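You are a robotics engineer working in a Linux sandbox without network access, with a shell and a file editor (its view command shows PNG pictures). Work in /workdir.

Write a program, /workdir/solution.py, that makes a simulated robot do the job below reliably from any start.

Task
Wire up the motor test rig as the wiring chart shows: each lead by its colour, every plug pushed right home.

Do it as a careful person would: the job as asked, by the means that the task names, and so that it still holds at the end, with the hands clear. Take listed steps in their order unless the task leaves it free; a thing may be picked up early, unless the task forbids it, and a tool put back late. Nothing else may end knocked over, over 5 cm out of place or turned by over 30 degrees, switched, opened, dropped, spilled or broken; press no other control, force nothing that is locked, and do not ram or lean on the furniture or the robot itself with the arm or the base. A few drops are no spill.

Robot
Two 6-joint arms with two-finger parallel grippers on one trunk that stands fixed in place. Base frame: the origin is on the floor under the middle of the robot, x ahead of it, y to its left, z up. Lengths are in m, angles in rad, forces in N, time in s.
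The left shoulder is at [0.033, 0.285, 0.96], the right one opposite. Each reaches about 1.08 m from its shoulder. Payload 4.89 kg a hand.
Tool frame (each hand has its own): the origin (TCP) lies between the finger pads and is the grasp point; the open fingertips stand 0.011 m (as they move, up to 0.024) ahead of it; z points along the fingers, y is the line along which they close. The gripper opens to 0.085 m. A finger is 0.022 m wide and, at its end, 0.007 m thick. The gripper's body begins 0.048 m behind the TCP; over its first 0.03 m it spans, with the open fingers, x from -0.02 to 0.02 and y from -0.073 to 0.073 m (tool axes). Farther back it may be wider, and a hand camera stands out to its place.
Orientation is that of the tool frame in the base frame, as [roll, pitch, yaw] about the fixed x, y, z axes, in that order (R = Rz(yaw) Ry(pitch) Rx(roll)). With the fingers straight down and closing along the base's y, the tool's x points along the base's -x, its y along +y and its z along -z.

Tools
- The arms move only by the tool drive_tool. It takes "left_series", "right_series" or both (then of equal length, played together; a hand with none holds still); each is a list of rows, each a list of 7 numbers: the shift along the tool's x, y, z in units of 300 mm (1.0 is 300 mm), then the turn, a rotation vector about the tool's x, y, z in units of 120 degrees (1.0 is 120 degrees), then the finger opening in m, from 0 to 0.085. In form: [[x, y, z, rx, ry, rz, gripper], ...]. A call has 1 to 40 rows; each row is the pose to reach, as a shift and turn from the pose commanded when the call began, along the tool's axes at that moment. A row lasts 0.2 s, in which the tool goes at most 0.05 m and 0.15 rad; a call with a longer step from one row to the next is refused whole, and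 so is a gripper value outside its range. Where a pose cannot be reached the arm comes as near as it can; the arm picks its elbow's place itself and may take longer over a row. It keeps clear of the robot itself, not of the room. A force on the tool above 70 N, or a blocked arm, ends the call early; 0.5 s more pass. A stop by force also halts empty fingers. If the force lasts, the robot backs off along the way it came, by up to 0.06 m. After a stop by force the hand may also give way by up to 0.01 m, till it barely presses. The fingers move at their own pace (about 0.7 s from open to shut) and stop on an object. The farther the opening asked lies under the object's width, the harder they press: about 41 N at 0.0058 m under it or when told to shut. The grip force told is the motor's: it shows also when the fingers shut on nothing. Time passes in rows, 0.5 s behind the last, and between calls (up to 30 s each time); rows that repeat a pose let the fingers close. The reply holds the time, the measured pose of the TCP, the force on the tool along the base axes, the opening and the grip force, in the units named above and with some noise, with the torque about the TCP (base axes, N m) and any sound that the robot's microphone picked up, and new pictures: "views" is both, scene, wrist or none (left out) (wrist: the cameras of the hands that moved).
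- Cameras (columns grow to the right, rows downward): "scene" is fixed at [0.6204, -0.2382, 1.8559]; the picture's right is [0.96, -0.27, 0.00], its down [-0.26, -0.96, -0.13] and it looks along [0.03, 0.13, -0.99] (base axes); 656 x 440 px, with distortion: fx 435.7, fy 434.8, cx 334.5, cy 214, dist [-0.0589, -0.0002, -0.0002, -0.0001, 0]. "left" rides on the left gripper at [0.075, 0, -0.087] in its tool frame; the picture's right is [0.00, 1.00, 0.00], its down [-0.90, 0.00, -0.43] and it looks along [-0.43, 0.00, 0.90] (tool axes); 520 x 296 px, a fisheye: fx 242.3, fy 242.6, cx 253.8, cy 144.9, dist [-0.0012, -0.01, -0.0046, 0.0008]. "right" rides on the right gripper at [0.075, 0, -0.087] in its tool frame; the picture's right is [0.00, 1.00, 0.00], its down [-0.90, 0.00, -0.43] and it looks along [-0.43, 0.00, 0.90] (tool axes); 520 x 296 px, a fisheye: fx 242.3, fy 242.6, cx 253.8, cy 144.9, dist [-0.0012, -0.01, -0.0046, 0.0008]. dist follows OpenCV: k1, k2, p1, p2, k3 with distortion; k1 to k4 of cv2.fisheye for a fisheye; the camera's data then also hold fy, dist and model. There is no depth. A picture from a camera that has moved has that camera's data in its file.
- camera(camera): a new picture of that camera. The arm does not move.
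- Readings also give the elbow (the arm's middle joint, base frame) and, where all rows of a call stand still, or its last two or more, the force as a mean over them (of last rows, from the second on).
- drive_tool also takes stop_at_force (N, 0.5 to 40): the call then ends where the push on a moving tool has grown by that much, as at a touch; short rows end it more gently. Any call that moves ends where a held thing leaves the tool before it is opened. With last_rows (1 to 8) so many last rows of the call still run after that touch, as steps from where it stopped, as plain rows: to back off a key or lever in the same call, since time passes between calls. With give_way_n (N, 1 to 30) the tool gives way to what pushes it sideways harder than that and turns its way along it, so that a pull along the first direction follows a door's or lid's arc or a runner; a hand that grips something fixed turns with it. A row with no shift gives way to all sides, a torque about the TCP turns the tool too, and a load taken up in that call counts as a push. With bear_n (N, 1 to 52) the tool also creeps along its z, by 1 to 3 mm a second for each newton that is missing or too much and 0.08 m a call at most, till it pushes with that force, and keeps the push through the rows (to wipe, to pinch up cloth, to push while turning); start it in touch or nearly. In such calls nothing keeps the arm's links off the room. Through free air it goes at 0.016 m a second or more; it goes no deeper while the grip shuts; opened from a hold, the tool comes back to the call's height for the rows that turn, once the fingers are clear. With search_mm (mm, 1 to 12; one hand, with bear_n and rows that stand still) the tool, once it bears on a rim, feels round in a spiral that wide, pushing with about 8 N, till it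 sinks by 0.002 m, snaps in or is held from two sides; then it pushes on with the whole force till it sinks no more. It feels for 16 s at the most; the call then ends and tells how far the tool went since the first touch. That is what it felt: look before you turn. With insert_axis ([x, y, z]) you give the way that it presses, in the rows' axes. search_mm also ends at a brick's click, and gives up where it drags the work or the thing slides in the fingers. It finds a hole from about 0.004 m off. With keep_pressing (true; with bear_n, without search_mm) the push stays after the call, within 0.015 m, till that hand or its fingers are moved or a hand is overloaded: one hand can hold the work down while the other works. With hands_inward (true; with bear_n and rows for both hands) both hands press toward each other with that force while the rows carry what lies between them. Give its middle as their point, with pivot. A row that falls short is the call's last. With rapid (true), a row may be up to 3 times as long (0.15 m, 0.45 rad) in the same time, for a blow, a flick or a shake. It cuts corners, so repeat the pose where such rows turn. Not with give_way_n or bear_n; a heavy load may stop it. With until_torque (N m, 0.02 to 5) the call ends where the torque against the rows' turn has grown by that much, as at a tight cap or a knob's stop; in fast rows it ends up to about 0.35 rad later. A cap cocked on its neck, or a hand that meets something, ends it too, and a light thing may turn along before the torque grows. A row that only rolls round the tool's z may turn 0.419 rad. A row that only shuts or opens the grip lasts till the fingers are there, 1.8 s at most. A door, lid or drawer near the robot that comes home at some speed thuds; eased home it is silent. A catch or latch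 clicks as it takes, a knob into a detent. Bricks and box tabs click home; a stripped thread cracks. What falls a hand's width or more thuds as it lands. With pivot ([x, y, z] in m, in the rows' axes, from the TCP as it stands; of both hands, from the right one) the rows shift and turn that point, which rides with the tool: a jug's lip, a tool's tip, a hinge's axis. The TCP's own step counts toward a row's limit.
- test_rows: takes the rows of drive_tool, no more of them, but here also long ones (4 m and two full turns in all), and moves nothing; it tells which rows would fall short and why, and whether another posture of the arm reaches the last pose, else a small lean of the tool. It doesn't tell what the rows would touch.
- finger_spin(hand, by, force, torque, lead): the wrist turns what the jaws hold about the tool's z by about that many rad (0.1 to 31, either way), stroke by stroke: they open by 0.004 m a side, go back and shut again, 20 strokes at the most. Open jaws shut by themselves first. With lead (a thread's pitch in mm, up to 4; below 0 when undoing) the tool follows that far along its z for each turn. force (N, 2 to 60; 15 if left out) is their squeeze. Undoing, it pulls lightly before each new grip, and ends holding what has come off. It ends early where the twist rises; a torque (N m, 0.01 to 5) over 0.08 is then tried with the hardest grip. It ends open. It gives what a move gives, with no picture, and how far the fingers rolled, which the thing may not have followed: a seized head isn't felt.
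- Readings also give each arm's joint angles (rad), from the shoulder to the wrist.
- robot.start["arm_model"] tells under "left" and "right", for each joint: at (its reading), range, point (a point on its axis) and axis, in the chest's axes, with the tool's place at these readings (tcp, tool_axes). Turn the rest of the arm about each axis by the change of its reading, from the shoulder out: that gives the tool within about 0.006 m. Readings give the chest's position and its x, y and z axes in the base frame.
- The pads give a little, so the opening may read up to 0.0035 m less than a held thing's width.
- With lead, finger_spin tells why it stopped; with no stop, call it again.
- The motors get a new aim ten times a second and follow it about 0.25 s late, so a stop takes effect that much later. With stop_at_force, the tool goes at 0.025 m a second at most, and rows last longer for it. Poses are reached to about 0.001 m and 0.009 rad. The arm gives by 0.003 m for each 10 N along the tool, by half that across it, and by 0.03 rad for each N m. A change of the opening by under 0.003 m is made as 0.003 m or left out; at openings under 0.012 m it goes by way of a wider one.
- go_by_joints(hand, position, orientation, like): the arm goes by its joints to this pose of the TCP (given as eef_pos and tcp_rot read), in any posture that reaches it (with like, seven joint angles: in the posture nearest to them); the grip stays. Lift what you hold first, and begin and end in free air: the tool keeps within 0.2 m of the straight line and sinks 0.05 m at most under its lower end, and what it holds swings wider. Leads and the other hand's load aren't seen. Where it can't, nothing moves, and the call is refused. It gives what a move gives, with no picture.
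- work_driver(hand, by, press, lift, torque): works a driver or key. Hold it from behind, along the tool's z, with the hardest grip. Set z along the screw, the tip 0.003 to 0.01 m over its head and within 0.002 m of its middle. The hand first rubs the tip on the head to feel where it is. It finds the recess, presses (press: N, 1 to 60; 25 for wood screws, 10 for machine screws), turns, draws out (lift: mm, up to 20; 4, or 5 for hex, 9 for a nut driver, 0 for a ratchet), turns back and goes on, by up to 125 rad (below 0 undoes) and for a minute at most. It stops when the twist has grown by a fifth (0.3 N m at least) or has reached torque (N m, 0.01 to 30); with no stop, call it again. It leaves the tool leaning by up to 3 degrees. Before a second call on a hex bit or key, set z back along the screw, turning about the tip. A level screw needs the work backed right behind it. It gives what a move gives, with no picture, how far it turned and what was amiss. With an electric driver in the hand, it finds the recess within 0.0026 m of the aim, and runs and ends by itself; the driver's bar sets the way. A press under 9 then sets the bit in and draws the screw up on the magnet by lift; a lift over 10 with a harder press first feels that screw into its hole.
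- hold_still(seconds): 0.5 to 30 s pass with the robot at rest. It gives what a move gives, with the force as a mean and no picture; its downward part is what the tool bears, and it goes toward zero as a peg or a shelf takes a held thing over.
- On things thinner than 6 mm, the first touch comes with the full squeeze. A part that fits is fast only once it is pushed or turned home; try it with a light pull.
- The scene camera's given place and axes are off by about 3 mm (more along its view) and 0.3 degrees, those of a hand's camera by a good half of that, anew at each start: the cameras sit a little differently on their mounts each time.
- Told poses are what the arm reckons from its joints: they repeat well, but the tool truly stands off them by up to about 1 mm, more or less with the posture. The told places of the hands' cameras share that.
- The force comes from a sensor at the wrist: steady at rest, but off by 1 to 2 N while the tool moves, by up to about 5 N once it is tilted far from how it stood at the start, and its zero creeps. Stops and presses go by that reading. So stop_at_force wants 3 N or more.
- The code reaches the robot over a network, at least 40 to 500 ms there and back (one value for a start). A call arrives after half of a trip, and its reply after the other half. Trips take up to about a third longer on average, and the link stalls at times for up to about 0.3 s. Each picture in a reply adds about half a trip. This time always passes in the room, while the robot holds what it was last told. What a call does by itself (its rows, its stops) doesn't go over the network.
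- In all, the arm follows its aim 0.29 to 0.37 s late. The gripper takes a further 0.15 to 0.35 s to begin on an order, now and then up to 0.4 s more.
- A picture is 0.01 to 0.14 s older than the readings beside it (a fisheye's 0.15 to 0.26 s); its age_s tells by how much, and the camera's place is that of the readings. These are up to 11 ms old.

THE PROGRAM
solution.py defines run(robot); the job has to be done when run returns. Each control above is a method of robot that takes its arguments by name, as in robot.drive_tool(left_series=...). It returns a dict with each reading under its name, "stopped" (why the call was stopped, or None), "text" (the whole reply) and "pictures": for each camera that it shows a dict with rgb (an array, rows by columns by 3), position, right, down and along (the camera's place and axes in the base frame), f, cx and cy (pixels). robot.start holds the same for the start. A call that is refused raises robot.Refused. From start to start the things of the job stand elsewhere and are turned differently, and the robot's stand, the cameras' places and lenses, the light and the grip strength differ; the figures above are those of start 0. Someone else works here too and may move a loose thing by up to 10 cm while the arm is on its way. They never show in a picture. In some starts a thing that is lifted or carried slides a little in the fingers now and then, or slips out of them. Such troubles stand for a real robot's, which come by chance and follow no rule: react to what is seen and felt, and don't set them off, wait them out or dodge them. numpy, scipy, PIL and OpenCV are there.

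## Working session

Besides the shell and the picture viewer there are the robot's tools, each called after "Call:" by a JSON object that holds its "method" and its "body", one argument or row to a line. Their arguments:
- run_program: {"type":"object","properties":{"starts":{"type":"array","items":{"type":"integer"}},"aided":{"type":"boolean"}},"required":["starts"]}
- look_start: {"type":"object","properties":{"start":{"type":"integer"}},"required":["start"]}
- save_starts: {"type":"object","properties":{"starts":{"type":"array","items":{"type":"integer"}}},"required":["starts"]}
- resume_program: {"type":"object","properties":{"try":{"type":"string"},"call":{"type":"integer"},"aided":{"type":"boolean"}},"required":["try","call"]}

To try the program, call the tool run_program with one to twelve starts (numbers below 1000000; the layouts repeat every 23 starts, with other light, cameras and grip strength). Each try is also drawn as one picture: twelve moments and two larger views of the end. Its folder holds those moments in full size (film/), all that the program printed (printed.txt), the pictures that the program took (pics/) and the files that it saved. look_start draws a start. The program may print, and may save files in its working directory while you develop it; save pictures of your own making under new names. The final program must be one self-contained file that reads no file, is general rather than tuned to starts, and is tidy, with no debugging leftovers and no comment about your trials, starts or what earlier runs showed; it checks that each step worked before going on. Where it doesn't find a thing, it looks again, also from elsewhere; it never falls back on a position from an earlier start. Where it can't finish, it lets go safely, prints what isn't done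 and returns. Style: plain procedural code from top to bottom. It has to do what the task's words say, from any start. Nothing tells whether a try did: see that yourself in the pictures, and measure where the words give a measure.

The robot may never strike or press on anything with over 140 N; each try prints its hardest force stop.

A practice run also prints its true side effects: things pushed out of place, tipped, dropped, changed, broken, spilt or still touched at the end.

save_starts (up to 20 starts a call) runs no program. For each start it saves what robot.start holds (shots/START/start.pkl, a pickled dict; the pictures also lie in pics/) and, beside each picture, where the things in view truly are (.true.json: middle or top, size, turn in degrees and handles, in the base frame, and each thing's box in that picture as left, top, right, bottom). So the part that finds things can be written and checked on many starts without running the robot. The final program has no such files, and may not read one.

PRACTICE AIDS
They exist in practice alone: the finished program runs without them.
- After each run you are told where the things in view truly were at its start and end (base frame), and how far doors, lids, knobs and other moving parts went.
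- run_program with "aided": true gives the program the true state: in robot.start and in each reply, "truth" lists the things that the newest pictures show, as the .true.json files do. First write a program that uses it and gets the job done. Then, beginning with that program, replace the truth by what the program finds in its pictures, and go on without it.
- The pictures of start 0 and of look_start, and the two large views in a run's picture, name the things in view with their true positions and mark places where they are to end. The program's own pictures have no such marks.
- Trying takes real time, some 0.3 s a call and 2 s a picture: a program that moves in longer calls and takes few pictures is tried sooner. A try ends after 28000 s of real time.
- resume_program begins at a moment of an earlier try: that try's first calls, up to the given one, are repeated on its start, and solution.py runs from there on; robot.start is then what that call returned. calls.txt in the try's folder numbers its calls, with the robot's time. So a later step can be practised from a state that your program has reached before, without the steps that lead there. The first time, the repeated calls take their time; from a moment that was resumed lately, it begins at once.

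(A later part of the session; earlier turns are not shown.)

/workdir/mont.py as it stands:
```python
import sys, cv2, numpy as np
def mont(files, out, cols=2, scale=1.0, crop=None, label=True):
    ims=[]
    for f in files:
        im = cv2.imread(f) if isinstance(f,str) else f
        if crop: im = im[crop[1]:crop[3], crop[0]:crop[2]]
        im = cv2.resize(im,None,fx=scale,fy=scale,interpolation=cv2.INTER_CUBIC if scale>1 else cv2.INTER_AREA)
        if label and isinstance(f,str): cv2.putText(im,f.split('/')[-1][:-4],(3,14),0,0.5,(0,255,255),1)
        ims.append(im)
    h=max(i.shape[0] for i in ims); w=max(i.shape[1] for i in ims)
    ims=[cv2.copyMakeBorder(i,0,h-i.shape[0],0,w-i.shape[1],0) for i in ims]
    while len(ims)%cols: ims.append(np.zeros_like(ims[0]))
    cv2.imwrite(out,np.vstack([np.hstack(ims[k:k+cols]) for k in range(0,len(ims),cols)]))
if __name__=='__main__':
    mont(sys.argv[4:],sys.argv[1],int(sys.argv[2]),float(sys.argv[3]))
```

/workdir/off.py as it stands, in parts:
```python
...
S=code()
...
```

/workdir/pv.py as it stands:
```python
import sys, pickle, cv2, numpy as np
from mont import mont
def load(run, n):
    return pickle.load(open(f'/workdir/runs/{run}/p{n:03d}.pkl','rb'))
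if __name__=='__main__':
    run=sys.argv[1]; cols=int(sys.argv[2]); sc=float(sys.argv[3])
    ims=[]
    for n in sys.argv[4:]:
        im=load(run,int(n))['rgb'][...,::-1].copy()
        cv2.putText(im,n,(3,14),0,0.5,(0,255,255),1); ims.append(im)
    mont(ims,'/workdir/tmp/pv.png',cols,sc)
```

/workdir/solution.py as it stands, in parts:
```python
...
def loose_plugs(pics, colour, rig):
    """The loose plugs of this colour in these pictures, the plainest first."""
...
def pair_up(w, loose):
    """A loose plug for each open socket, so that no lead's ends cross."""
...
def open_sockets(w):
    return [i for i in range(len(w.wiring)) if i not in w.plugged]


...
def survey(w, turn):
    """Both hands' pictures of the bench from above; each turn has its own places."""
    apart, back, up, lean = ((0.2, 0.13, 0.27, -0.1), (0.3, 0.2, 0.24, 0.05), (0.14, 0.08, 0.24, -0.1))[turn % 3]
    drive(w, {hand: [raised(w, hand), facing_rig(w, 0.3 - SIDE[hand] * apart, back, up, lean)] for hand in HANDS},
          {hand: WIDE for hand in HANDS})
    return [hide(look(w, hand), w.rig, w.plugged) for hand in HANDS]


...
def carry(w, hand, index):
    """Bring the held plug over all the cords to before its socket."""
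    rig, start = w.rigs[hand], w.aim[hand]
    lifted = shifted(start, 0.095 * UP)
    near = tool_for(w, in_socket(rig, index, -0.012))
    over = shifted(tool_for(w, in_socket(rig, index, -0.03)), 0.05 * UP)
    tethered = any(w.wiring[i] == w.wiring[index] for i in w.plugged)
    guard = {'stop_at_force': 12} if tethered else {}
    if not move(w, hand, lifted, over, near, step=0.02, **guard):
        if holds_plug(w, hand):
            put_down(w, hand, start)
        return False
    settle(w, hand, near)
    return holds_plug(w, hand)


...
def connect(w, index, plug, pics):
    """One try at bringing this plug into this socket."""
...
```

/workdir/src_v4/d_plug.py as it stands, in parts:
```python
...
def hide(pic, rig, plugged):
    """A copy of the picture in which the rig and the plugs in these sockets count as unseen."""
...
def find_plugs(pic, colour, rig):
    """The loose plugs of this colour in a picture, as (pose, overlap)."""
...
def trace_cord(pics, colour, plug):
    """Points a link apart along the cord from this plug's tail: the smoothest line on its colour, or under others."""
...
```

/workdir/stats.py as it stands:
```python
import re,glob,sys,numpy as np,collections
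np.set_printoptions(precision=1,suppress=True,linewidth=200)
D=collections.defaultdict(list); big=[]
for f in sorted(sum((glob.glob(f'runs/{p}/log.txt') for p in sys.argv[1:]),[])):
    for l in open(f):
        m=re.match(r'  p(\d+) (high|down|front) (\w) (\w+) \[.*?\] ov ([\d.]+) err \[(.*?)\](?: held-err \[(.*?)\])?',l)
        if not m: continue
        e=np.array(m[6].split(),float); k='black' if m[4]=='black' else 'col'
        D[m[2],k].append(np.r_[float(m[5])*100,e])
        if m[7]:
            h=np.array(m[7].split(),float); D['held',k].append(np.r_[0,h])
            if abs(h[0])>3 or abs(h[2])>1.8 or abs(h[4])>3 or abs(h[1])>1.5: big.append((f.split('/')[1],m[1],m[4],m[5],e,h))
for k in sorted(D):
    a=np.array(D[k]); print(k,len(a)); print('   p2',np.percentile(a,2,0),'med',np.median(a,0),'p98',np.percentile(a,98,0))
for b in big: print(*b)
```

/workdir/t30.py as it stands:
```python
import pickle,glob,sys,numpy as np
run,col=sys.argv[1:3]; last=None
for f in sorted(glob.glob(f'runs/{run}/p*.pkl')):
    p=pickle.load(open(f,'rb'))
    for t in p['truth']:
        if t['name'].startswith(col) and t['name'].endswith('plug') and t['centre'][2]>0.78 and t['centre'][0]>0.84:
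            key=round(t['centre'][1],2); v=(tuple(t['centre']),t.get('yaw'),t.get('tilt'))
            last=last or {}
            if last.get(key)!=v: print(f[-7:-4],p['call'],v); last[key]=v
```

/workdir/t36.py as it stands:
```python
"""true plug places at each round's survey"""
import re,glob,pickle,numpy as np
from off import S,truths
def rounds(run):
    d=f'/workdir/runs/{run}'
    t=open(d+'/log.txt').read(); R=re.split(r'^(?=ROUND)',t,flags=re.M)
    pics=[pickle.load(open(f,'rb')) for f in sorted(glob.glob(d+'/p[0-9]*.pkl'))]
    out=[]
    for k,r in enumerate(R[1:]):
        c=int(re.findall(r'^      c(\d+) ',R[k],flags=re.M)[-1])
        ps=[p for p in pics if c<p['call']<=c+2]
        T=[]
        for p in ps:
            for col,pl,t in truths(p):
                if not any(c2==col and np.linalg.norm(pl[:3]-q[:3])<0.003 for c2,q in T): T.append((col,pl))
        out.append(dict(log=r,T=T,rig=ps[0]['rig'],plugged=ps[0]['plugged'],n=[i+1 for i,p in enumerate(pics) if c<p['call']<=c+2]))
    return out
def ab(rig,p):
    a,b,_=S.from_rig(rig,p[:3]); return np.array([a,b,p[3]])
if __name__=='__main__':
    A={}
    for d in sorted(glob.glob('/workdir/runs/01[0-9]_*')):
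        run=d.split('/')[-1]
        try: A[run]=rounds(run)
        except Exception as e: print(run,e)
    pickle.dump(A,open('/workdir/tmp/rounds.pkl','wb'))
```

```bash
cd /workdir && python3 t30.py 012_start136 red | tail -12; grep -E "inspect|gap " runs/012_start136/log.txt | grep red | cut -c1-170; echo; for r in 118 121; do grep -B7 -A4 searched runs/012_start$r/log.txt | cut -c1-200; done; echo; grep -E "^ROUND|^ends|inspect" runs/012_start124/log.txt | sed -n 9,40p | cut -c1-200; python3 stats.py '012_*' | tail -20; for d in runs/012_*; do echo -n "$(grep -c 'inspect' $d/log.txt)/$(grep -c '^push 0.035' $d/log.txt) "; done
```

```text
073 223 ((0.854, 0.101, 0.792), -90.0, 90)
079 241 ((0.853, 0.192, 0.792), -90.0, 91)
  p073 gap -0.0007816238141153675 l red [0.844 0.1   0.792 0.002 0.   ] ov 0.00 err [-0.8 -0.7 -0.3  0.1  0. ]
  p079 gap -9.498717126331033e-05 l red [0.844 0.191 0.792 0.002 0.   ] ov 0.00 err [-0.  -0.7 -0.5  0.1  1. ]
  p081 inspect 1 -0.0003206795513089021 0.0005050128287366896 l red [0.844 0.191 0.792 0.002 0.   ] ov 0.00 err [-0.  -0.7 -0.5  0.1  1. ]
  p082 inspect 2 -0.0005534200358999729 -0.00018162381411536757 l red [0.844 0.1   0.792 0.002 0.   ] ov 0.00 err [-0.8 -0.7 -0.3  0.1  0. ]
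  p092 inspect 1 -0.0003599772897400523 0.0005050128287366896 l red [0.844 0.191 0.792 0.002 0.   ] ov 0.00 err [-0.  -0.7 -0.5  0.1  1. ]
  p093 inspect 2 -0.0005622840882843934 -0.00018162381411536757 l red [0.844 0.1   0.792 0.002 0.   ] ov 0.00 err [-0.8 -0.7 -0.3  0.1  0. ]

free 0 0.08
take held [0.25, 0.45, 0.1, 0.6]
      c232 t454.2 r [ 0.807 -0.242  0.812] e[ 0.2  0.2 -0.4] r[-5.  0.  4.] F[0. 0. 0.] w0.0141 
  p078 front r blue [ 0.815 -0.242  0.792 -0.007 -0.005] ov 0.96 err [-0.5  0.4  0.6 -0.4 -0.3] held-err [-1.7 -0.1  0.9  0.   0. ]
      c234 t457.3 r [ 0.821 -0.243  0.813] e[-4.1 -0.4  0. ] r[-6.  0.  3.] F[ 0. -1.  0.] w0.0141 stopped in row 12 (right hand): the force on the tool changed by as much as was asked; the
push 0.007 10 False depth 2.8 [ 0.3 -0.7  0.2] {'snap'}
      c235 t462.0 r [ 0.832 -0.243  0.814] e[11.5 -0.1  1.1] r[-14.  26.  -3.] F[-1. -1.  0.] w0.0141 stopped in row 3 (right hand): it sank and bears again, or is held from two sides; the com
searched 13.7 [-1.1 -0.7  0.3]
      c236 t464.2 r [ 0.833 -0.243  0.814] e[-16.2  -0.1   0.3] r[21.  9. -4.] F[-1.  0. -1.] w0.0141 stopped in row 8 (right hand): the force on the tool changed by as much as was asked; the 
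push 0.0306 28 False depth 14.2 [-0.9  0.1 -0.9] set()
      c237 t466.1 r [ 0.833 -0.243  0.814] e[-0.1 -0.1  0. ] r[ 4. -7.  1.] F[-0.  0. -0.] w0.0260 
      c238 t468.0 r [ 0.833 -0.243  0.874] e[-0.3  0.  -0.1] r[ 4. -7.  1.] F[0. 0. 0.] w0.0260 
free 0 0.128
take held [0.25, 0.45, 0.1, 0.6]
      c123 t260.7 l [0.806 0.192 0.813] e[0.7 0.2 0.2] r[2. 4. 7.] F[ 1. -2.  0.] w0.0140 
  p049 front l red [ 0.814  0.192  0.792  0.005 -0.012] ov 0.94 err [-0.7 -0.4  0.4  0.3 -0.7] held-err [-1.3 -0.3  0.8  0.5 -0.2]
      c125 t264.4 l [0.819 0.192 0.812] e[-4.1  0.6 -0.3] r[3. 9. 8.] F[-0. -2.  1.] w0.0140 stopped in row 13 (left hand): the force on the tool changed by as much as was asked; the 
push 0.007 10 False depth 2.0 [-0.3 -1.5  0.7] {'snap'}
      c126 t269.2 l [0.831 0.192 0.814] e[11.7 -0.2  1.9] r[-4. 23. -1.] F[ 0. -1.  1.] w0.0140 stopped in row 3 (left hand): it sank and bears again, or is held from two sides; the comm
searched 13.3 [ 0.3 -1.3  1.4]
      c127 t271.5 l [0.831 0.192 0.814] e[-17.   -0.1  -0.2] r[1. 5. 2.] F[-2. -1.  2.] w0.0140 stopped in row 8 (left hand): the force on the tool changed by as much as was asked; the c
push 0.0306 28 False depth 13.5 [-1.9 -1.2  1.9] set()
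      c128 t273.8 l [0.832 0.192 0.814] e[1.  0.3 0.1] r[0. 0. 0.] F[-0. -2.  1.] w0.0259 
      c129 t275.9 l [0.832 0.192 0.874] e[ 0.6  0.2 -0.2] r[0. 0. 0.] F[ 0. -1.  1.] w0.0259 

ROUND 8 missing {6} tries {0: 1, 9: 1, 3: 1, 8: 1, 5: 1, 2: 1, 1: 1, 7: 1}
ROUND 9 missing {6, 7} tries {0: 1, 9: 1, 3: 1, 8: 1, 5: 1, 2: 1, 1: 1, 7: 1, 4: 1}
ROUND 10 missing {6, 7} tries {0: 1, 9: 1, 3: 1, 8: 1, 5: 1, 2: 1, 1: 1, 7: 1, 4: 1}
ROUND 11 missing {6, 7} tries {0: 1, 9: 1, 3: 1, 8: 1, 5: 1, 2: 1, 1: 1, 7: 1, 4: 1}
  p066 inspect 6 None -1 r blue [ 0.844 -0.158  0.792  0.     0.   ] ov 0.00 err [ 69.5 222.5  44.6   4.    0. ]
  p067 inspect 6 None -1 r blue [ 0.844 -0.158  0.792  0.     0.   ] ov 0.00 err [ 69.5 222.5  44.6   4.    0. ]
  p068 inspect 6 None -1 r blue [ 0.844 -0.158  0.792  0.     0.   ] ov 0.00 err [ 69.5 222.5  44.6   4.    0. ]
ends [[0.589, -0.315, 0.747, 2.964, 0.0], [0.559, -0.448, 0.747, 3.066, 0.0], [0.745, -0.372, 0.747, 0.052, 0.0], [0.571, -0.468, 0.747, -2.748, 0.0], [0.723, -0.42, 0.747, -0.728, 0.0]]
ROUND 12 missing {6, 7} tries {0: 1, 9: 1, 3: 1, 8: 1, 5: 1, 2: 1, 1: 1, 7: 1, 4: 1, 6: 1}
ROUND 13 missing {6, 7} tries {0: 1, 9: 1, 3: 1, 8: 1, 5: 1, 2: 1, 1: 1, 7: 1, 4: 1, 6: 1}
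ROUND 14 missing {6, 7} tries {0: 1, 9: 1, 3: 1, 8: 1, 5: 1, 2: 1, 1: 1, 7: 1, 4: 1, 6: 1}
  p075 inspect 6 None -1 r blue [ 0.844 -0.158  0.792  0.     0.   ] ov 0.00 err [ 69.5 222.5  44.6   4.    0. ]
  p076 inspect 6 None -1 r blue [ 0.844 -0.158  0.792  0.     0.   ] ov 0.00 err [ 69.5 222.5  44.6   4.    0. ]
  p077 inspect 6 None -1 r blue [ 0.844 -0.158  0.792  0.     0.   ] ov 0.00 err [ 69.5 222.5  44.6   4.    0. ]
ends [[0.561, -0.433, 0.747, 2.779, 0.0], [0.587, -0.32, 0.747, 3.088, 0.0], [0.745, -0.367, 0.747, 0.155, 0.0], [0.561, -0.454, 0.747, -3.072, 0.0], [0.727, -0.417, 0.747, -0.671, 0.0], [0.604, -0.30
ROUND 15 missing {6, 7} tries {0: 1, 9: 1, 3: 1, 8: 1, 5: 1, 2: 1, 1: 1, 7: 1, 4: 1, 6: 2}
ROUND 16 missing {6, 7} tries {0: 1, 9: 1, 3: 1, 8: 1, 5: 1, 2: 1, 1: 1, 7: 1, 4: 1, 6: 2}
ROUND 17 missing {6, 7} tries {0: 1, 9: 1, 3: 1, 8: 1, 5: 1, 2: 1, 1: 1, 7: 1, 4: 1, 6: 2}
  p084 inspect 7 None -1 r blue [ 0.844 -0.243  0.792  0.     0.   ] ov 0.00 err [ 75.5 137.7  44.6   4.    0. ]
  p085 inspect 7 None -1 r blue [ 0.844 -0.243  0.792  0.     0.   ] ov 0.00 err [ 75.5 137.7  44.6   4.    0. ]
  p086 inspect 7 None -1 r blue [ 0.844 -0.243  0.792  0.     0.   ] ov 0.00 err [ 75.5 137.7  44.6   4.    0. ]
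ends [[0.587, -0.33, 0.747, -3.011, 0.0], [0.56, -0.437, 0.747, 2.841, 0.0], [0.743, -0.368, 0.747, 0.125, 0.0], [0.563, -0.459, 0.747, -2.975, 0.0], [0.596, -0.311, 0.747, 2.845, 0.0], [0.723, -0.421
ROUND 18 missing {6, 7} tries {0: 1, 9: 1, 3: 1, 8: 1, 5: 1, 2: 1, 1: 1, 7: 2, 4: 1, 6: 2}
ROUND 19 missing {6, 7} tries {0: 1, 9: 1, 3: 1, 8: 1, 5: 1, 2: 1, 1: 1, 7: 2, 4: 1, 6: 2}
ROUND 20 missing {6} tries {0: 1, 9: 1, 3: 1, 8: 1, 5: 1, 2: 1, 1: 1, 7: 2, 4: 1, 6: 2}
ROUND 21 missing set() tries {0: 1, 9: 1, 3: 1, 8: 1, 5: 1, 2: 1, 1: 1, 7: 3, 4: 1, 6: 2}
ROUND 22 missing set() tries {0: 1, 9: 1, 3: 1, 8: 1, 5: 1, 2: 1, 1: 1, 7: 3, 4: 1, 6: 3}
  p108 inspect 0 -0.0006263303530061985 5.616977192418615e-05 l yellow [0.844 0.248 0.792 0.    0.   ] ov 0.00 err [-1.1  0.3 -0.3  0.   0. ]
  p109 inspect 1 -0.0006531927812308651 -0.0004898301844369761 l red [0.844 0.192 0.792 0.    0.   ] ov 0.00 err [-1.1  0.3 -0.3  0.   0. ]
  p110 inspect 2 -0.0009117059159971415 -0.000179654822299164 l red [0.844 0.101 0.792 0.    0.   ] ov 0.00 err [-1.1  0.3 -0.3  0.   0. ]
  p111 inspect 3 -0.001862242263412632 -0.0011092509113721921 l black [0.844 0.045 0.792 0.    0.   ] ov 0.00 err [-1.   0.3 -0.3  0.   0. ]
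  p112 inspect 4 -0.0004886936332029537 0.0003825521307109053 r green [ 0.844 -0.011  0.792  0.     0.   ] ov 0.00 err [-1.1 -0.3 -0.4  0.   0. ]
   p2 [65.4 -2.1 -1.3 -1.6 -2.  -6.6] med [82.   0.3 -0.1  0.1  0.  -0.3] p98 [86.6  3.3  3.1  1.6  6.1  1.1]
('front', 'col') 95
   p2 [89.9 -0.9 -0.9 -1.3 -0.9 -1.4] med [95.   0.1  0.1  0.2  0.  -0.1] p98 [97.   1.8  1.   2.1  0.8  3.2]
('held', 'black') 22
   p2 [ 0.  -1.9 -0.6 -1.3 -0.6 -6.5] med [ 0.  -0.8  0.1  0.3  0.   0. ] p98 [0.  0.6 0.9 1.8 0.2 1.3]
('held', 'col') 95
   p2 [ 0.  -2.4 -0.6 -1.1 -0.5 -1.3] med [ 0.  -1.   0.   0.3  0.   0. ] p98 [0.  0.3 1.  2.1 0.5 2.8]
('high', 'black') 39
   p2 [ 36.5  -4.   -1.4  -4.5 -38.4  -6.5] med [82.  -0.3 -0.4 -0.4  0.1 -0.1] p98 [88.  92.  86.5  2.6  2.4  4.2]
('high', 'col') 127
   p2 [81.5 -2.2 -1.2 -2.3 -1.8 -7.1] med [95.  -0.6 -0.3 -0.1 -0.1 -0.1] p98 [96.   2.6  1.   1.4  1.   0.1]
012_start123 013 yellow 0.97 [-0.1 -0.3 -0.7 -0.4  4.2] [-1.5 -0.5 -0.7 -0.1  4.1]
012_start124 049 red 0.95 [-0.1  1.3 -0.5 -0.2 -0.4] [-1.3  1.6 -0.3 -0.  -0.1]
012_start125 043 blue 0.97 [-1.1 -0.2  0.2  0.1  3.2] [-2.2 -0.1  0.2  0.2  3.1]
012_start130 065 green 0.96 [-0.2  0.   1.9  0.1 -0.6] [-0.3  0.   2.1 -0.  -0.4]
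012_start132 019 green 0.94 [-0.   1.   1.8 -0.  -0.2] [-1.   0.6  2.   0.3  0. ]
012_start135 013 yellow 0.93 [ 0.6  0.6  2.2 -0.1  0.5] [-2.9  0.5  1.9 -0.  -0.1]
012_start135 019 red 0.93 [-1.1  0.4  2.1  0.1 -0.2] [-1.9  0.2  2.3  0.3  0.1]
012_start135 037 black 0.66 [  4.6   3.3   1.8   6.4 -10.3] [  0.5   0.7   1.9   0.  -10.2]
012_start135 049 red 0.94 [-0.8  0.6  2.1  0.4 -0.2] [-1.7  0.7  2.4  0.1  0.1]
20/2 10/1 0/0 0/0 19/0 20/2 10/0 10/0 10/0 20/1 0/0 20/1 
```

```bash
cd /workdir && grep -B12 -A1 "p079 gap" runs/012_start136/log.txt | cut -c1-220; grep -A12 "searched" runs/012_start121/log.txt | cut -c1-200 | tail -9;  python3 - <<'E'
import pickle,glob
from collections import Counter
C=Counter()
for f in glob.glob('/workdir/runs/012_*/p*.pkl'):
    p=pickle.load(open(f,'rb'))
    for t in p['truth']:
        if t['name'].endswith('plug') and t['centre'][0]>0.85 and t['centre'][2]>0.78: C[t['centre'][0],t.get('tilt')]+=1; last=t
print(sorted(C.items())); print(last)
E
python3 pv.py 012_start124 2 1.5 61 63 65 54
```

```text
free 0 0.062
take held [0.25, 0.45, 0.1]
      c234 t525.4 l [0.805 0.191 0.811] e[-1.1 -0.3 -1. ] r[-2. -5. -1.] F[-0. -1.  1.] w0.0139 
      c235 t526.9 l [0.806 0.191 0.812] e[0.3 0.1 0.5] r[ 5.  7. -2.] F[-0. -1.  1.] w0.0139 
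  p078 front l red [ 0.813  0.191  0.792  0.006 -0.012] ov 0.95 err [-0.6 -0.9 -0.5  0.3  2.3] held-err [ 0.1 -0.6 -0.3  0.   2.6]
      c237 t531.5 l [0.825 0.192 0.811] e[-0.6  0.3 -0.6] r[ 7. 13.  1.] F[-4.  0. -1.] w0.0139 
push 0.007 10 True depth 6.0 [-4.   0.2 -1.1] {'snap'}
      TEXT ['heard: snap'] 'snap'
      c238 t534.7 l [0.837 0.192 0.811] e[-13.4   0.4  -0.3] r[ 3. 16.  2.] F[ 3.  0. -1.] w0.0139 stopped in row 12 (left hand): the force on the tool changed by as much as was asked; the 
push 0.0306 28 False depth 17.7 [ 2.7  0.  -0.7] {'snap'}
      c239 t536.6 l [0.836 0.191 0.812] e[-1.1 -0.5  0.8] r[ 2. -9. -2.] F[ 0. -1.  0.] w0.0260 
      c240 t538.5 l [0.835 0.191 0.872] e[-1.8 -0.7  1.1] r[  2. -10.  -2.] F[-0. -1.  1.] w0.0260 
  p079 gap -9.498717126331033e-05 l red [0.844 0.191 0.792 0.002 0.   ] ov 0.00 err [-0.  -0.7 -0.5  0.1  1. ]
      c242 t540.9 l [0.836 0.247 0.873] e[-1.3 -0.3  0.9] r[ 2. -7.  0.] F[ 0. -1.  1.] w0.0260 r [ 0.529 -0.351  1.068] e[-2.1  2.  -1.8] r[  2. -12.  -1.] F[ 0. -0. -0.] w0.0852 
      c129 t275.9 l [0.832 0.192 0.874] e[ 0.6  0.2 -0.2] r[0. 0. 0.] F[ 0. -1.  1.] w0.0259 
  p050 gap 0.004480975531646864 l red [0.843 0.191 0.793 0.001 0.   ] ov 0.00 err [ 4.1 -0.6  0.6  0.1  0. ]
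      c131 t278.0 l [0.832 0.191 0.864] e[ 0.9 -0.4  0.2] r[ 2. -2.  0.] F[ 1. -1.  1.] w0.0259 r [ 0.527 -0.351  1.067] e[-3.3  1.4 -4. ] r[ 2. -7. -4.] F[-1.  0. -0.] w0.0853 
      c132 t279.5 l [0.83  0.191 0.864] e[-0.3 -0.  -0.1] r[2. 0. 0.] F[ 1. -1.  1.] w0.0259 
      c133 t281.0 l [0.831 0.192 0.834] e[-0.1  0.2 -0.1] r[2. 0. 0.] F[ 0. -2.  1.] w0.0259 
      c134 t283.7 l [0.831 0.191 0.814] e[-0.  -0.1 -0.2] r[2. 0. 0.] F[ 1. -1.  1.] w0.0259 
      c135 t285.8 l [0.831 0.191 0.814] e[-0.  -0.  -0.1] r[2. 0. 1.] F[ 0. -1.  1.] w0.0140 
      TEXT ['heard: snap'] 'snap'
      c136 t289.4 l [0.837 0.192 0.814] e[-15.2   0.4  -0. ] r[ 6. 18.  1.] F[-4. -2.  2.] w0.0140 stopped in row 14 (left hand): the force on the tool changed by as much as was asked; the 
[((0.852, 91), 37), ((0.853, 91), 22), ((0.854, 89), 37), ((0.854, 90), 6465), ((0.854, 91), 239)]
{'name': 'blue plug', 'centre': [0.854, -0.243, 0.792], 'size': [0.014, 0.014, 0.052], 'yaw': -90.0, 'tilt': 90, 'foot_top_z': [0.785, 0.799]}
```

View /workdir/tmp/pv.png

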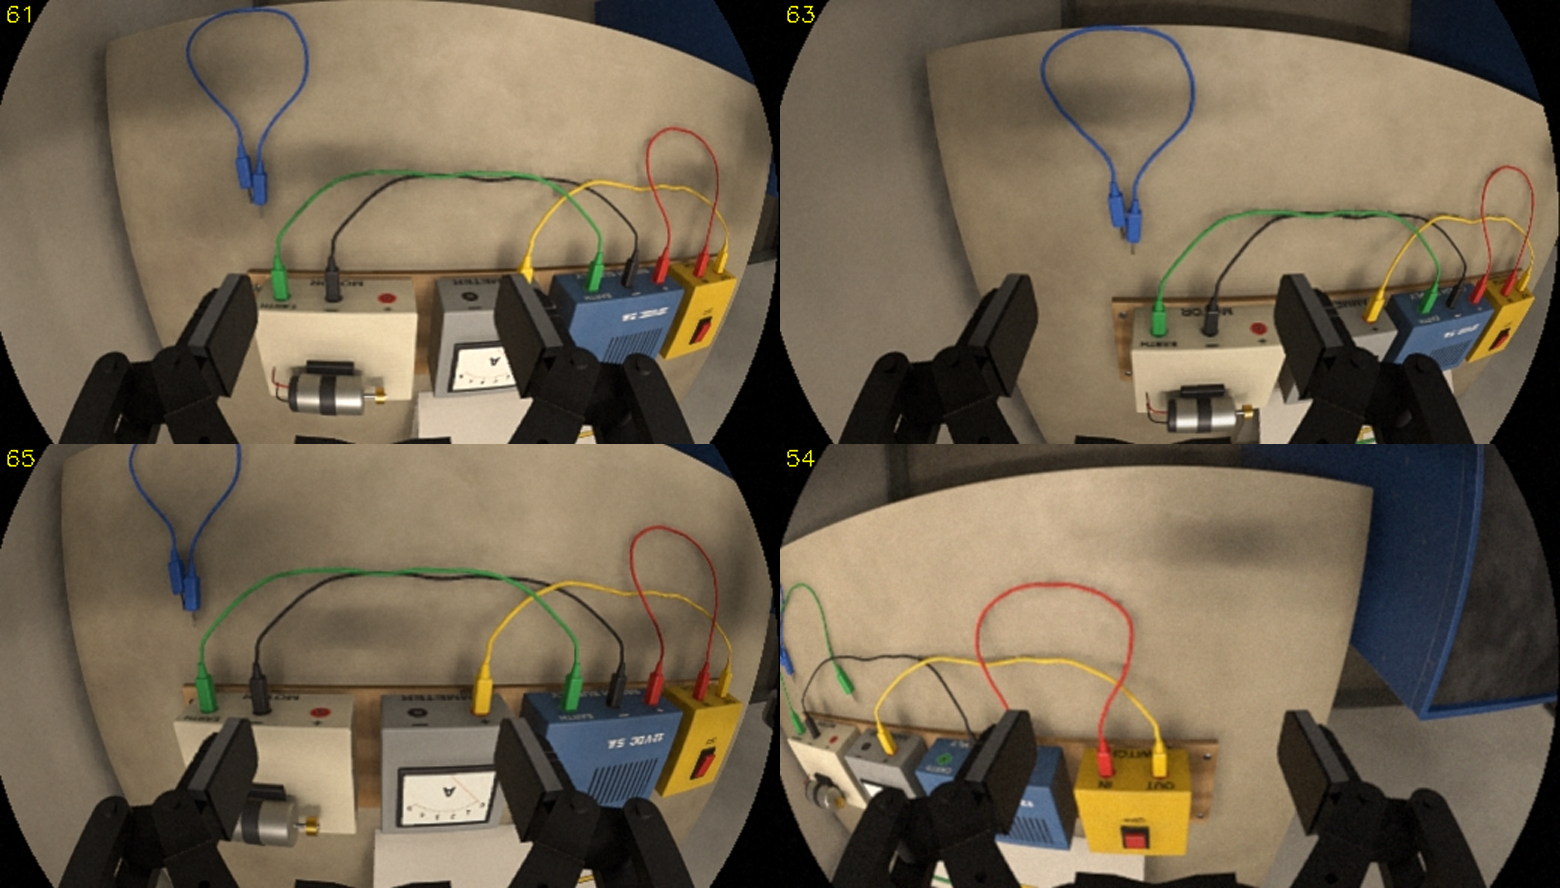

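```bash
cd /workdir
cat > t39.py <<'E'
from t36 import *
from off import load
from multiprocessing import Pool
A=pickle.load(open('/workdir/tmp/rounds.pkl','rb'))
W='yellow red red black green yellow blue blue black green'.split()
def one(job):
    run,k=job; r=A[run][k]
    pics=[S.hide(load(run,n),r['rig'],r['plugged']) for n in r['n']]
    out=[]
    for c in {W[i] for i in range(10) if i not in r['plugged']}:
        T=[q for c2,q in r['T'] if c2==c and q[2]<0.78]
        F=[f for pic in pics for f in S.find_plugs(pic,c,r['rig'])]
        for p,ov in F:
            t=min(T,key=lambda t:np.linalg.norm(t[:2]-p[:2])) if T else np.ones(5)*9
            kind='ghost' if np.linalg.norm(t[:2]-p[:2])>0.016 else 'flip' if np.cos(t[3]-p[3])<0 else 'ok'
            fl=p+[0,0,0,np.pi,0]
            out.append((run,r['n'],c,kind,ov,ab(r['rig'],p),len(S.trace_cord(pics,c,p)),len(S.trace_cord(pics,c,fl))))
        for t in T:
            if not any(np.linalg.norm(t[:2]-p[:2])<0.016 for p,_ in F): out.append((run,r['n'],c,'miss',0,ab(r['rig'],t),0,0))
    return out
if __name__=='__main__':
    jobs=[(run,k) for run in A for k in range(min(16,len(A[run])))]
    with Pool(8) as P: R=[x for o in P.map(one,jobs) for x in o]
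    pickle.dump(R,open('/workdir/tmp/det.pkl','wb'))
    from collections import Counter
    print(sorted(Counter((c=='black',kind) for _,_,c,kind,*_ in R).items()))
    np.set_printoptions(precision=3,suppress=True)
    for x in R:
        if x[3] in('ghost','flip'): print(x[0][-6:],x[1],x[2],x[3],round(x[4],2),*x[5:])
    ok=[x for x in R if x[3]=='ok']
    print('ok short',Counter((x[2],min(x[6],10)) for x in ok if x[6]<10), 'flip longer',sum(x[7]>x[6] for x in ok))
E
nproc; time OMP_NUM_THREADS=1 OPENBLAS_NUM_THREADS=1 python3 t39.py | cut -c1-200 | head -70
```

```text
2
[((False, 'flip'), 3), ((False, 'ghost'), 2), ((False, 'miss'), 54), ((False, 'ok'), 2485), ((True, 'flip'), 12), ((True, 'ghost'), 204), ((True, 'miss'), 9), ((True, 'ok'), 516)]
tart47 [9, 10] black ghost 0.63 [-0.214 -0.018 -1.641] 4 1
tart47 [19, 20] black ghost 0.6 [-0.213 -0.015 -1.859] 5 1
tart47 [19, 20] black ghost 0.6 [-0.209  0.122  2.816] 36 1
tart47 [25, 26] black ghost 0.61 [-0.215 -0.014 -1.471] 2 1
tart47 [31, 32] yellow flip 0.77 [ 0.081  0.102 -2.623] 1 51
tart47 [31, 32] black ghost 0.6 [-0.214 -0.014 -1.859] 6 1
tart47 [31, 32] black ghost 0.6 [-0.209  0.121  2.838] 36 1
tart47 [37, 38] black ghost 0.64 [-0.213 -0.012 -1.446] 2 1
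tart47 [37, 38] black ghost 0.62 [0.135 0.13  0.303] 51 1
tart57 [16, 17] black ghost 0.62 [-0.217 -0.017 -1.35 ] 4 1
tart57 [22, 23] black ghost 0.6 [-0.217 -0.013 -1.24 ] 6 1
tart57 [38, 39] black ghost 0.62 [-0.218 -0.013 -1.472] 9 1
tart58 [9, 10] black ghost 0.62 [-0.216 -0.018 -1.569] 1 1
tart58 [15, 16] black ghost 0.62 [-0.216 -0.017 -1.428] 2 1
tart58 [21, 22] black ghost 0.62 [-0.216 -0.017 -1.364] 2 1
tart58 [27, 28] black ghost 0.61 [-0.217 -0.018 -1.663] 1 1
tart64 [9, 10] black ghost 0.61 [-0.217 -0.016 -1.212] 7 1
tart64 [40, 41] black ghost 0.61 [-0.211 -0.037  0.559] 1 1
tart69 [9, 10] black ghost 0.64 [-0.217 -0.017 -1.514] 2 1
tart69 [15, 16] black ghost 0.64 [-0.216 -0.016 -1.332] 5 1
tart69 [21, 22] black ghost 0.63 [-0.217 -0.017 -1.342] 3 1
art104 [9, 10] black ghost 0.68 [-0.215 -0.014 -1.464] 51 1
art104 [9, 10] black ghost 0.62 [-0.213  0.121  2.636] 44 1
art104 [15, 16] black ghost 0.65 [-0.215 -0.016 -1.421] 51 1
art104 [15, 16] black ghost 0.65 [-0.214  0.12   2.65 ] 51 1
art104 [21, 22] black ghost 0.64 [-0.215 -0.016 -1.373] 51 1
art104 [21, 22] black ghost 0.64 [-0.212  0.119  2.748] 51 1
art104 [27, 28] black ghost 0.66 [-0.216 -0.014 -1.628] 51 1
art104 [27, 28] black ghost 0.61 [-0.213  0.121  2.708] 31 1
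art105 [29, 30] black ghost 0.63 [-0.213 -0.04  -1.598] 8 1
art105 [46, 47] black ghost 0.6 [-0.214 -0.018 -1.368] 2 1
art105 [46, 47] black ghost 0.62 [0.349 0.022 1.988] 51 1
art105 [61, 62] black ghost 0.61 [-0.214 -0.017 -1.26 ] 3 1
art105 [61, 62] black ghost 0.6 [ 0.353  0.021 -1.146] 51 41
art105 [67, 68] black ghost 0.69 [0.492 0.013 1.651] 1 1
art105 [67, 68] black ghost 0.6 [0.408 0.018 2.447] 1 51
art106 [15, 16] black ghost 0.6 [-0.215 -0.019 -1.422] 3 1
art108 [15, 16] black ghost 0.61 [-0.218 -0.016 -1.47 ] 1 1
art108 [21, 22] black ghost 0.61 [-0.217 -0.015 -1.367] 1 1
art109 [9, 10] black ghost 0.63 [-0.215 -0.018 -1.532] 1 1
art109 [20, 21] black ghost 0.63 [-0.217 -0.018 -1.377] 8 1
art109 [20, 21] black flip 0.75 [ 0.209  0.096 -3.088] 1 51
art109 [26, 27] black ghost 0.63 [-0.217 -0.018 -1.733] 1 1
art109 [26, 27] black flip 0.74 [0.209 0.095 3.232] 1 51
art109 [32, 33] black ghost 0.63 [-0.218 -0.017 -1.616] 1 1
art109 [42, 43] black ghost 0.64 [-0.217 -0.017 -1.86 ] 1 1
art109 [52, 53] black ghost 0.66 [-0.216 -0.017 -1.79 ] 1 1
art109 [57, 58] black flip 0.75 [0.346 0.085 2.483] 1 51
art109 [57, 58] black ghost 0.61 [0.362 0.013 2.147] 1 51
art109 [63, 64] black ghost 0.66 [-0.216 -0.013 -1.866] 1 1
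art109 [69, 70] black ghost 0.63 [-0.217 -0.019 -1.524] 11 1
art109 [69, 70] black ghost 0.63 [ 0.348  0.012 -1.775] 3 51
art109 [75, 76] black ghost 0.64 [-0.216 -0.015 -1.792] 1 1
art109 [84, 85] black ghost 0.63 [-0.216 -0.014 -1.873] 4 1
art109 [84, 85] black ghost 0.67 [0.488 0.016 1.617] 51 1
art111 [9, 10] black ghost 0.6 [-0.217 -0.018 -1.269] 6 1
art111 [15, 16] black ghost 0.62 [-0.218 -0.018 -1.389] 3 1
art111 [21, 22] black ghost 0.61 [-0.217 -0.018 -1.356] 3 1
art113 [9, 10] black ghost 0.62 [-0.215 -0.016 -1.314] 4 1
art113 [9, 10] black ghost 0.63 [ 0.555  0.122 -0.552] 1 1
art113 [15, 16] black ghost 0.63 [ 0.557  0.12  -0.599] 1 1
art113 [25, 26] black ghost 0.6 [-0.217 -0.013 -1.362] 2 1
art113 [31, 32] black ghost 0.61 [-0.215 -0.013 -1.367] 3 1
art113 [31, 32] black ghost 0.61 [0.483 0.018 1.64 ] 1 1
art113 [37, 38] black ghost 0.61 [-0.217 -0.013 -1.29 ] 8 1
art113 [47, 48] black ghost 0.6 [-0.215 -0.013 -1.336] 3 1
art113 [47, 48] black ghost 0.65 [0.487 0.016 1.628] 1 1
art113 [51, 52] black flip 0.77 [0.348 0.191 2.378] 2 51
art113 [55, 56] black ghost 0.63 [-0.214 -0.034 -1.783] 8 1
real	7m55.840s
user	15m15.292s
sys	0m2.188s
```

```bash
cd /workdir && python3 - <<'E'
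import pickle,numpy as np
from collections import Counter
R=pickle.load(open('tmp/det.pkl','rb'))
np.set_printoptions(precision=3,suppress=True)
inside=lambda x: x[5][0]>-0.2 and (x[5][1]>0.025 or x[5][0]<-0.08 or x[5][0]>0.67)
G=[x for x in R if x[3]=='ghost' and inside(x)]
print(len(G))
for x in G: print(x[0][-4:],x[1][0],x[2],round(x[4],2),*x[5:])
print('flips',[(round(x[4],2),x[6],x[7]) for x in R if x[3]=='flip'])
ok=[x for x in R if x[3]=='ok']
print('ok outside',[(x[0][-4:],x[5]) for x in ok if not inside(x)][:5])
print('ok short',Counter((x[2],x[6]//4*4) for x in ok if x[6]<16), 'flip longer',[(x[2],x[6],x[7]) for x in ok if x[7]>x[6]][:30])
print('ok black ov',np.percentile([x[4] for x in ok if x[2]=='black'],[2,5,10,25,50]))
print('miss',Counter((x[0][-4:],x[2]) for x in R if x[3]=='miss'))
E
```

```text
12
rt47 37 black 0.62 [0.135 0.13  0.303] 51 1
t113 9 black 0.63 [ 0.555  0.122 -0.552] 1 1
t113 15 black 0.63 [ 0.557  0.12  -0.599] 1 1
rt97 30 yellow 0.66 [0.404 0.104 0.076] 51 1
t123 42 yellow 0.64 [ 0.346  0.1   -2.56 ] 12 51
t123 42 black 0.61 [0.347 0.046 2.941] 51 51
t123 54 black 0.62 [0.349 0.044 2.865] 5 51
t123 60 black 0.64 [0.348 0.045 2.84 ] 5 51
t123 68 black 0.79 [ 0.341  0.103 -0.049] 51 47
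t123 74 black 0.8 [ 0.341  0.103 -0.052] 51 18
t125 21 black 0.6 [ 0.539  0.114 -0.763] 51 1
t136 15 black 0.63 [ 0.556  0.117 -0.673] 1 1
flips [(np.float64(0.77), 1, 51), (np.float64(0.75), 1, 51), (np.float64(0.74), 1, 51), (np.float64(0.75), 1, 51), (np.float64(0.77), 2, 51), (np.float64(0.82), 1, 36), (np.float64(0.67), 1, 51), (np.float64(0.79), 10, 51), (np.float64(0.8), 1, 51), (np.float64(0.64), 12, 45), (np.float64(0.7), 13, 51), (np.float64(0.72), 12, 51), (np.float64(0.67), 5, 34), (np.float64(0.65), 30, 40), (np.float64(0.76), 1, 51)]
ok outside []
ok short Counter({('blue', 12): 9, ('green', 8): 1, ('red', 12): 1, ('green', 12): 1}) flip longer [('black', 48, 51), ('black', 46, 51), ('blue', 20, 37), ('blue', 20, 35)]
ok black ov [0.669 0.707 0.743 0.792 0.815]
miss Counter({('t124', 'blue'): 21, ('t123', 'black'): 9, ('rt95', 'blue'): 8, ('rt59', 'red'): 4, ('t135', 'blue'): 4, ('rt64', 'blue'): 3, ('t105', 'red'): 3, ('rt97', 'blue'): 3, ('t109', 'yellow'): 2, ('t128', 'red'): 2, ('rt58', 'blue'): 1, ('t104', 'blue'): 1, ('t123', 'green'): 1, ('t133', 'blue'): 1})
```

```bash
cd /workdir && python3 - <<'E'
from t36 import *
A=pickle.load(open('/workdir/tmp/rounds.pkl','rb'))
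W='yellow red red black green yellow blue blue black green'.split()
np.set_printoptions(precision=2,suppress=True,linewidth=200)
for run,R in A.items():
    for k,(r,nx) in enumerate(zip(R,R[1:])):
        m=re.search(r'socket (\d) (\w+) \[(.*?)\]',r['log'])
        if not m: continue
        i=int(m[1])
        if i not in nx['plugged'] or i not in (5,6,8,4) or k==0: continue
        for c,q in r['T']:
            if c==W[i] or q[2]>0.78: continue
            a=[x for c2,x in nx['T'] if c2==c and x[2]<0.78]
            if len(a)<len([1 for c2,x in r['T'] if c2==c and x[2]<0.78]): continue
            x=min(a,key=lambda x:np.linalg.norm(x[:2]-q[:2]))
            if np.linalg.norm(x[:2]-q[:2])>0.028: print(run,k,'call',re.findall(r'^      c(\d+) ',R[k-1]['log'],flags=re.M)[-1],i,sorted(r['plugged']),c,ab(r['rig'],q),ab(r['rig'],x))
E
sed -n 30,34p runs/012_start123/calls.txt | cut -c1-150
```

```text
010_start47 5 call 96 8 [1, 3, 5, 9] red [0.12 0.11 0.24] [ 0.16  0.1  -0.23]
010_start47 5 call 96 8 [1, 3, 5, 9] yellow [0.08 0.1  0.79] [0.1  0.11 1.33]
011_start106 2 call 47 4 [8, 9] black [0.22 0.11 1.41] [0.25 0.12 1.33]
011_start108 4 call 83 5 [3, 4, 8, 9] red [-0.02  0.14  0.54] [0.01 0.15 0.99]
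011_start109 7 call 144 5 [4, 6, 8, 9] black [0.34 0.12 0.86] [0.36 0.08 0.51]
011_start111 2 call 47 8 [3, 9] green [ 0.42  0.06 -0.4 ] [0.43 0.03 0.66]
011_start111 5 call 98 5 [3, 4, 8, 9] red [-0.04  0.07  0.05] [0.   0.09 0.86]
011_start95 2 call 47 8 [3, 9] green [0.37 0.12 0.45] [ 0.55  0.08 -1.13]
011_start97 2 call 48 5 [8, 9] black [0.29 0.08 0.47] [0.34 0.05 0.98]
012_start118 2 call 47 8 [3, 9] green [0.37 0.12 0.45] [ 0.55  0.08 -1.13]
012_start122 4 call 81 6 [3, 4, 5] green [ 0.54  0.08 -0.61] [ 0.42  0.06 -0.7 ]
012_start123 2 call 47 6 [4, 5] green [ 0.5   0.12 -0.47] [ 0.38  0.08 -0.09]
012_start125 1 call 29 4 [8] black [0.23 0.14 1.4 ] [0.18 0.12 1.71]
012_start135 3 call 63 8 [0, 2, 9] yellow [ 0.22  0.07 -0.3 ] [ 0.29  0.07 -0.23]
30 53.4 s camera
31 56.8 s drive_tool
32 57.0 s camera
33 57.4 s camera
34 61.7 s drive_tool
```

```bash
cd /workdir && cat > tmp/exp.py <<'E'

def wire_up(w):
    w.plugged = set(PLUGGED)
    pics = survey(w, 0)
    waiting = open_sockets(w)
    plugs = pair_up(w, {colour: loose_plugs(pics, colour, w.rig) for colour in {w.wiring[i] for i in waiting}})
    connect(w, SOCKET, plugs[SOCKET], pics)
    survey(w, 0)
E
mk(){ (cat src/[a-z]_*.py | sed "s/lifted = shifted(start, 0.095 \* UP)/lifted = shifted(start, $1 * UP)/; s/if not move(w, hand, lifted, over, near,/if not move(w, hand, lifted, shifted(over, $4 * UP), over, near,/"; cat tmp/exp.py; echo "PLUGGED=$2"; echo "SOCKET=$3") > solution.py; }; declare -f mk > tmp/mk.sh; mk 0.22 "[4,5]" 6 0.07; grep -n "lifted" solution.py | head -3
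```

```text
760:    """The hand's pose, lifted to this height above the bench if it is lower."""
946:    lifted = shifted(start, 0.22 * UP)
951:    if not move(w, hand, lifted, shifted(over, 0.07 * UP), over, near, step=0.02, **guard):
```

Call:
{"method": "resume_program", "body": {
  "try": "012_start123",
  "call": 47,
  "aided": true
}}

```text
start 123: the program ran to its end; ended at 151 s after 35 calls; force stops 0; side effects: none; picture: runs/013_start123/film.png
truly, at the start (base frame, m): red lead middle [0.622, 0.306, 0.743]; red plug middle [0.749, 0.272, 0.747], turned -121.0 degrees; red plug middle [0.713, 0.21, 0.747], turned -121.0 degrees; yellow lead middle [0.658, -0.009, 0.744]; yellow plug middle [0.766, 0.067, 0.747], turned -71.0 degrees; yellow plug middle [0.79, -0.001, 0.747], turned -71.0 degrees; black lead middle [0.665, -0.123, 0.743]; black plug middle [0.782, -0.063, 0.747], turned -79.0 degrees; black plug middle [0.796, -0.134, 0.747], turned -79.0 degrees; green lead middle [0.614, -0.283, 0.742]; green plug middle [0.732, -0.224, 0.747], turned -80.0 degrees; green plug middle [0.745, -0.295, 0.747], turned -80.0 degrees; blue lead middle [0.672, -0.363, 0.744]; blue plug middle [0.803, -0.372, 0.747], turned -109.0 degrees; blue plug middle [0.779, -0.44, 0.747], turned -109.0 degrees
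truly, at the end (base frame, m): red lead middle [0.622, 0.306, 0.743]; red plug middle [0.749, 0.272, 0.747], turned -121.0 degrees; red plug middle [0.713, 0.21, 0.747], turned -121.0 degrees; yellow lead middle [0.691, -0.063, 0.751]; yellow plug middle [0.767, 0.067, 0.747], turned -60.0 degrees; yellow plug middle [0.854, -0.152, 0.792], turned -90.0 degrees; black lead middle [0.675, -0.145, 0.744]; black plug middle [0.783, -0.116, 0.747], turned -55.0 degrees; black plug middle [0.797, -0.135, 0.747], turned -75.0 degrees; green lead middle [0.709, -0.134, 0.755]; green plug middle [0.854, -0.061, 0.792], turned -90.0 degrees; green plug middle [0.794, -0.242, 0.748], turned -140.0 degrees; blue lead middle [0.717, -0.269, 0.754]; blue plug middle [0.854, -0.208, 0.792], turned -90.0 degrees; blue plug middle [0.778, -0.437, 0.747], turned -146.0 degrees
truly, parts that move: radio tuning knob turns from 0 (shut) to 270 (open) degrees: 0 at the start, 0 to 0 on the way, 0 at the end
Not done: socket 1 from the left lacks its yellow plug.
Not done: socket 2 from the left lacks its red plug.
Not done: socket 3 from the left lacks its red plug.
Not done: socket 4 from the left lacks its black plug.
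Not done: socket 8 from the left lacks its blue plug.
Not done: socket 9 from the left lacks its black plug.
Not done: socket 10 from the left lacks its green plug.
```

```bash
cd /workdir && source tmp/mk.sh; mk 0.22 "[3,9]" 8 0.07; ls runs/013_start123; python3 pv.py 013_start123 2 1.3 10 11 14 16 2>&1 | tail -1
```

```text
calls.txt
film
film.png
log.txt
p001.pkl
p002.pkl
p003.pkl
p004.pkl
p005.pkl
p006.pkl
p007.pkl
p008.pkl
p009.pkl
p010.pkl
p011.pkl
p012.pkl
p013.pkl
p014.pkl
p015.pkl
p016.pkl
pics
printed.txt
solution.py
```

Call:
{"method": "resume_program", "body": {
  "try": "012_start118",
  "call": 47,
  "aided": true
}}

```text
start 118: the program ran to its end; ended at 141 s after 33 calls; force stops 0; side effects: none; picture: runs/014_start118/film.png
truly, at the start (base frame, m): red lead middle [0.605, 0.211, 0.743]; red plug middle [0.686, 0.315, 0.747], turned -53.0 degrees; red plug middle [0.729, 0.257, 0.747], turned -54.0 degrees; yellow lead middle [0.657, 0.178, 0.743]; yellow plug middle [0.784, 0.145, 0.747], turned -119.0 degrees; yellow plug middle [0.749, 0.083, 0.747], turned -118.0 degrees; black lead middle [0.67, -0.063, 0.744]; black plug middle [0.787, -0.003, 0.747], turned -78.0 degrees; black plug middle [0.802, -0.073, 0.747], turned -78.0 degrees; green lead middle [0.609, -0.132, 0.742]; green plug middle [0.741, -0.129, 0.747], turned -105.0 degrees; green plug middle [0.723, -0.198, 0.747], turned -105.0 degrees; blue lead middle [0.641, -0.47, 0.743]; blue plug middle [0.725, -0.368, 0.747], turned -55.0 degrees; blue plug middle [0.766, -0.427, 0.747], turned -55.0 degrees
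truly, at the end (base frame, m): red lead middle [0.605, 0.211, 0.743]; red plug middle [0.686, 0.315, 0.747], turned -53.0 degrees; red plug middle [0.729, 0.257, 0.747], turned -54.0 degrees; yellow lead middle [0.657, 0.178, 0.743]; yellow plug middle [0.784, 0.145, 0.747], turned -119.0 degrees; yellow plug middle [0.749, 0.083, 0.747], turned -118.0 degrees; black lead middle [0.766, -0.128, 0.761]; black plug middle [0.854, 0.045, 0.792], turned -90.0 degrees; black plug middle [0.854, -0.297, 0.792], turned -90.0 degrees; green lead middle [0.741, -0.267, 0.753]; green plug middle [0.759, -0.319, 0.747], turned 178.0 degrees; green plug middle [0.854, -0.351, 0.792], turned -90.0 degrees; blue lead middle [0.641, -0.47, 0.743]; blue plug middle [0.725, -0.368, 0.747], turned -55.0 degrees; blue plug middle [0.766, -0.427, 0.747], turned -55.0 degrees
truly, parts that move: radio tuning knob turns from 0 (shut) to 270 (open) degrees: 0 at the start, 0 to 0 on the way, 0 at the end
Not done: socket 1 from the left lacks its yellow plug.
Not done: socket 2 from the left lacks its red plug.
Not done: socket 3 from the left lacks its red plug.
Not done: socket 5 from the left lacks its green plug.
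Not done: socket 6 from the left lacks its yellow plug.
Not done: socket 7 from the left lacks its blue plug.
Not done: socket 8 from the left lacks its blue plug.
```

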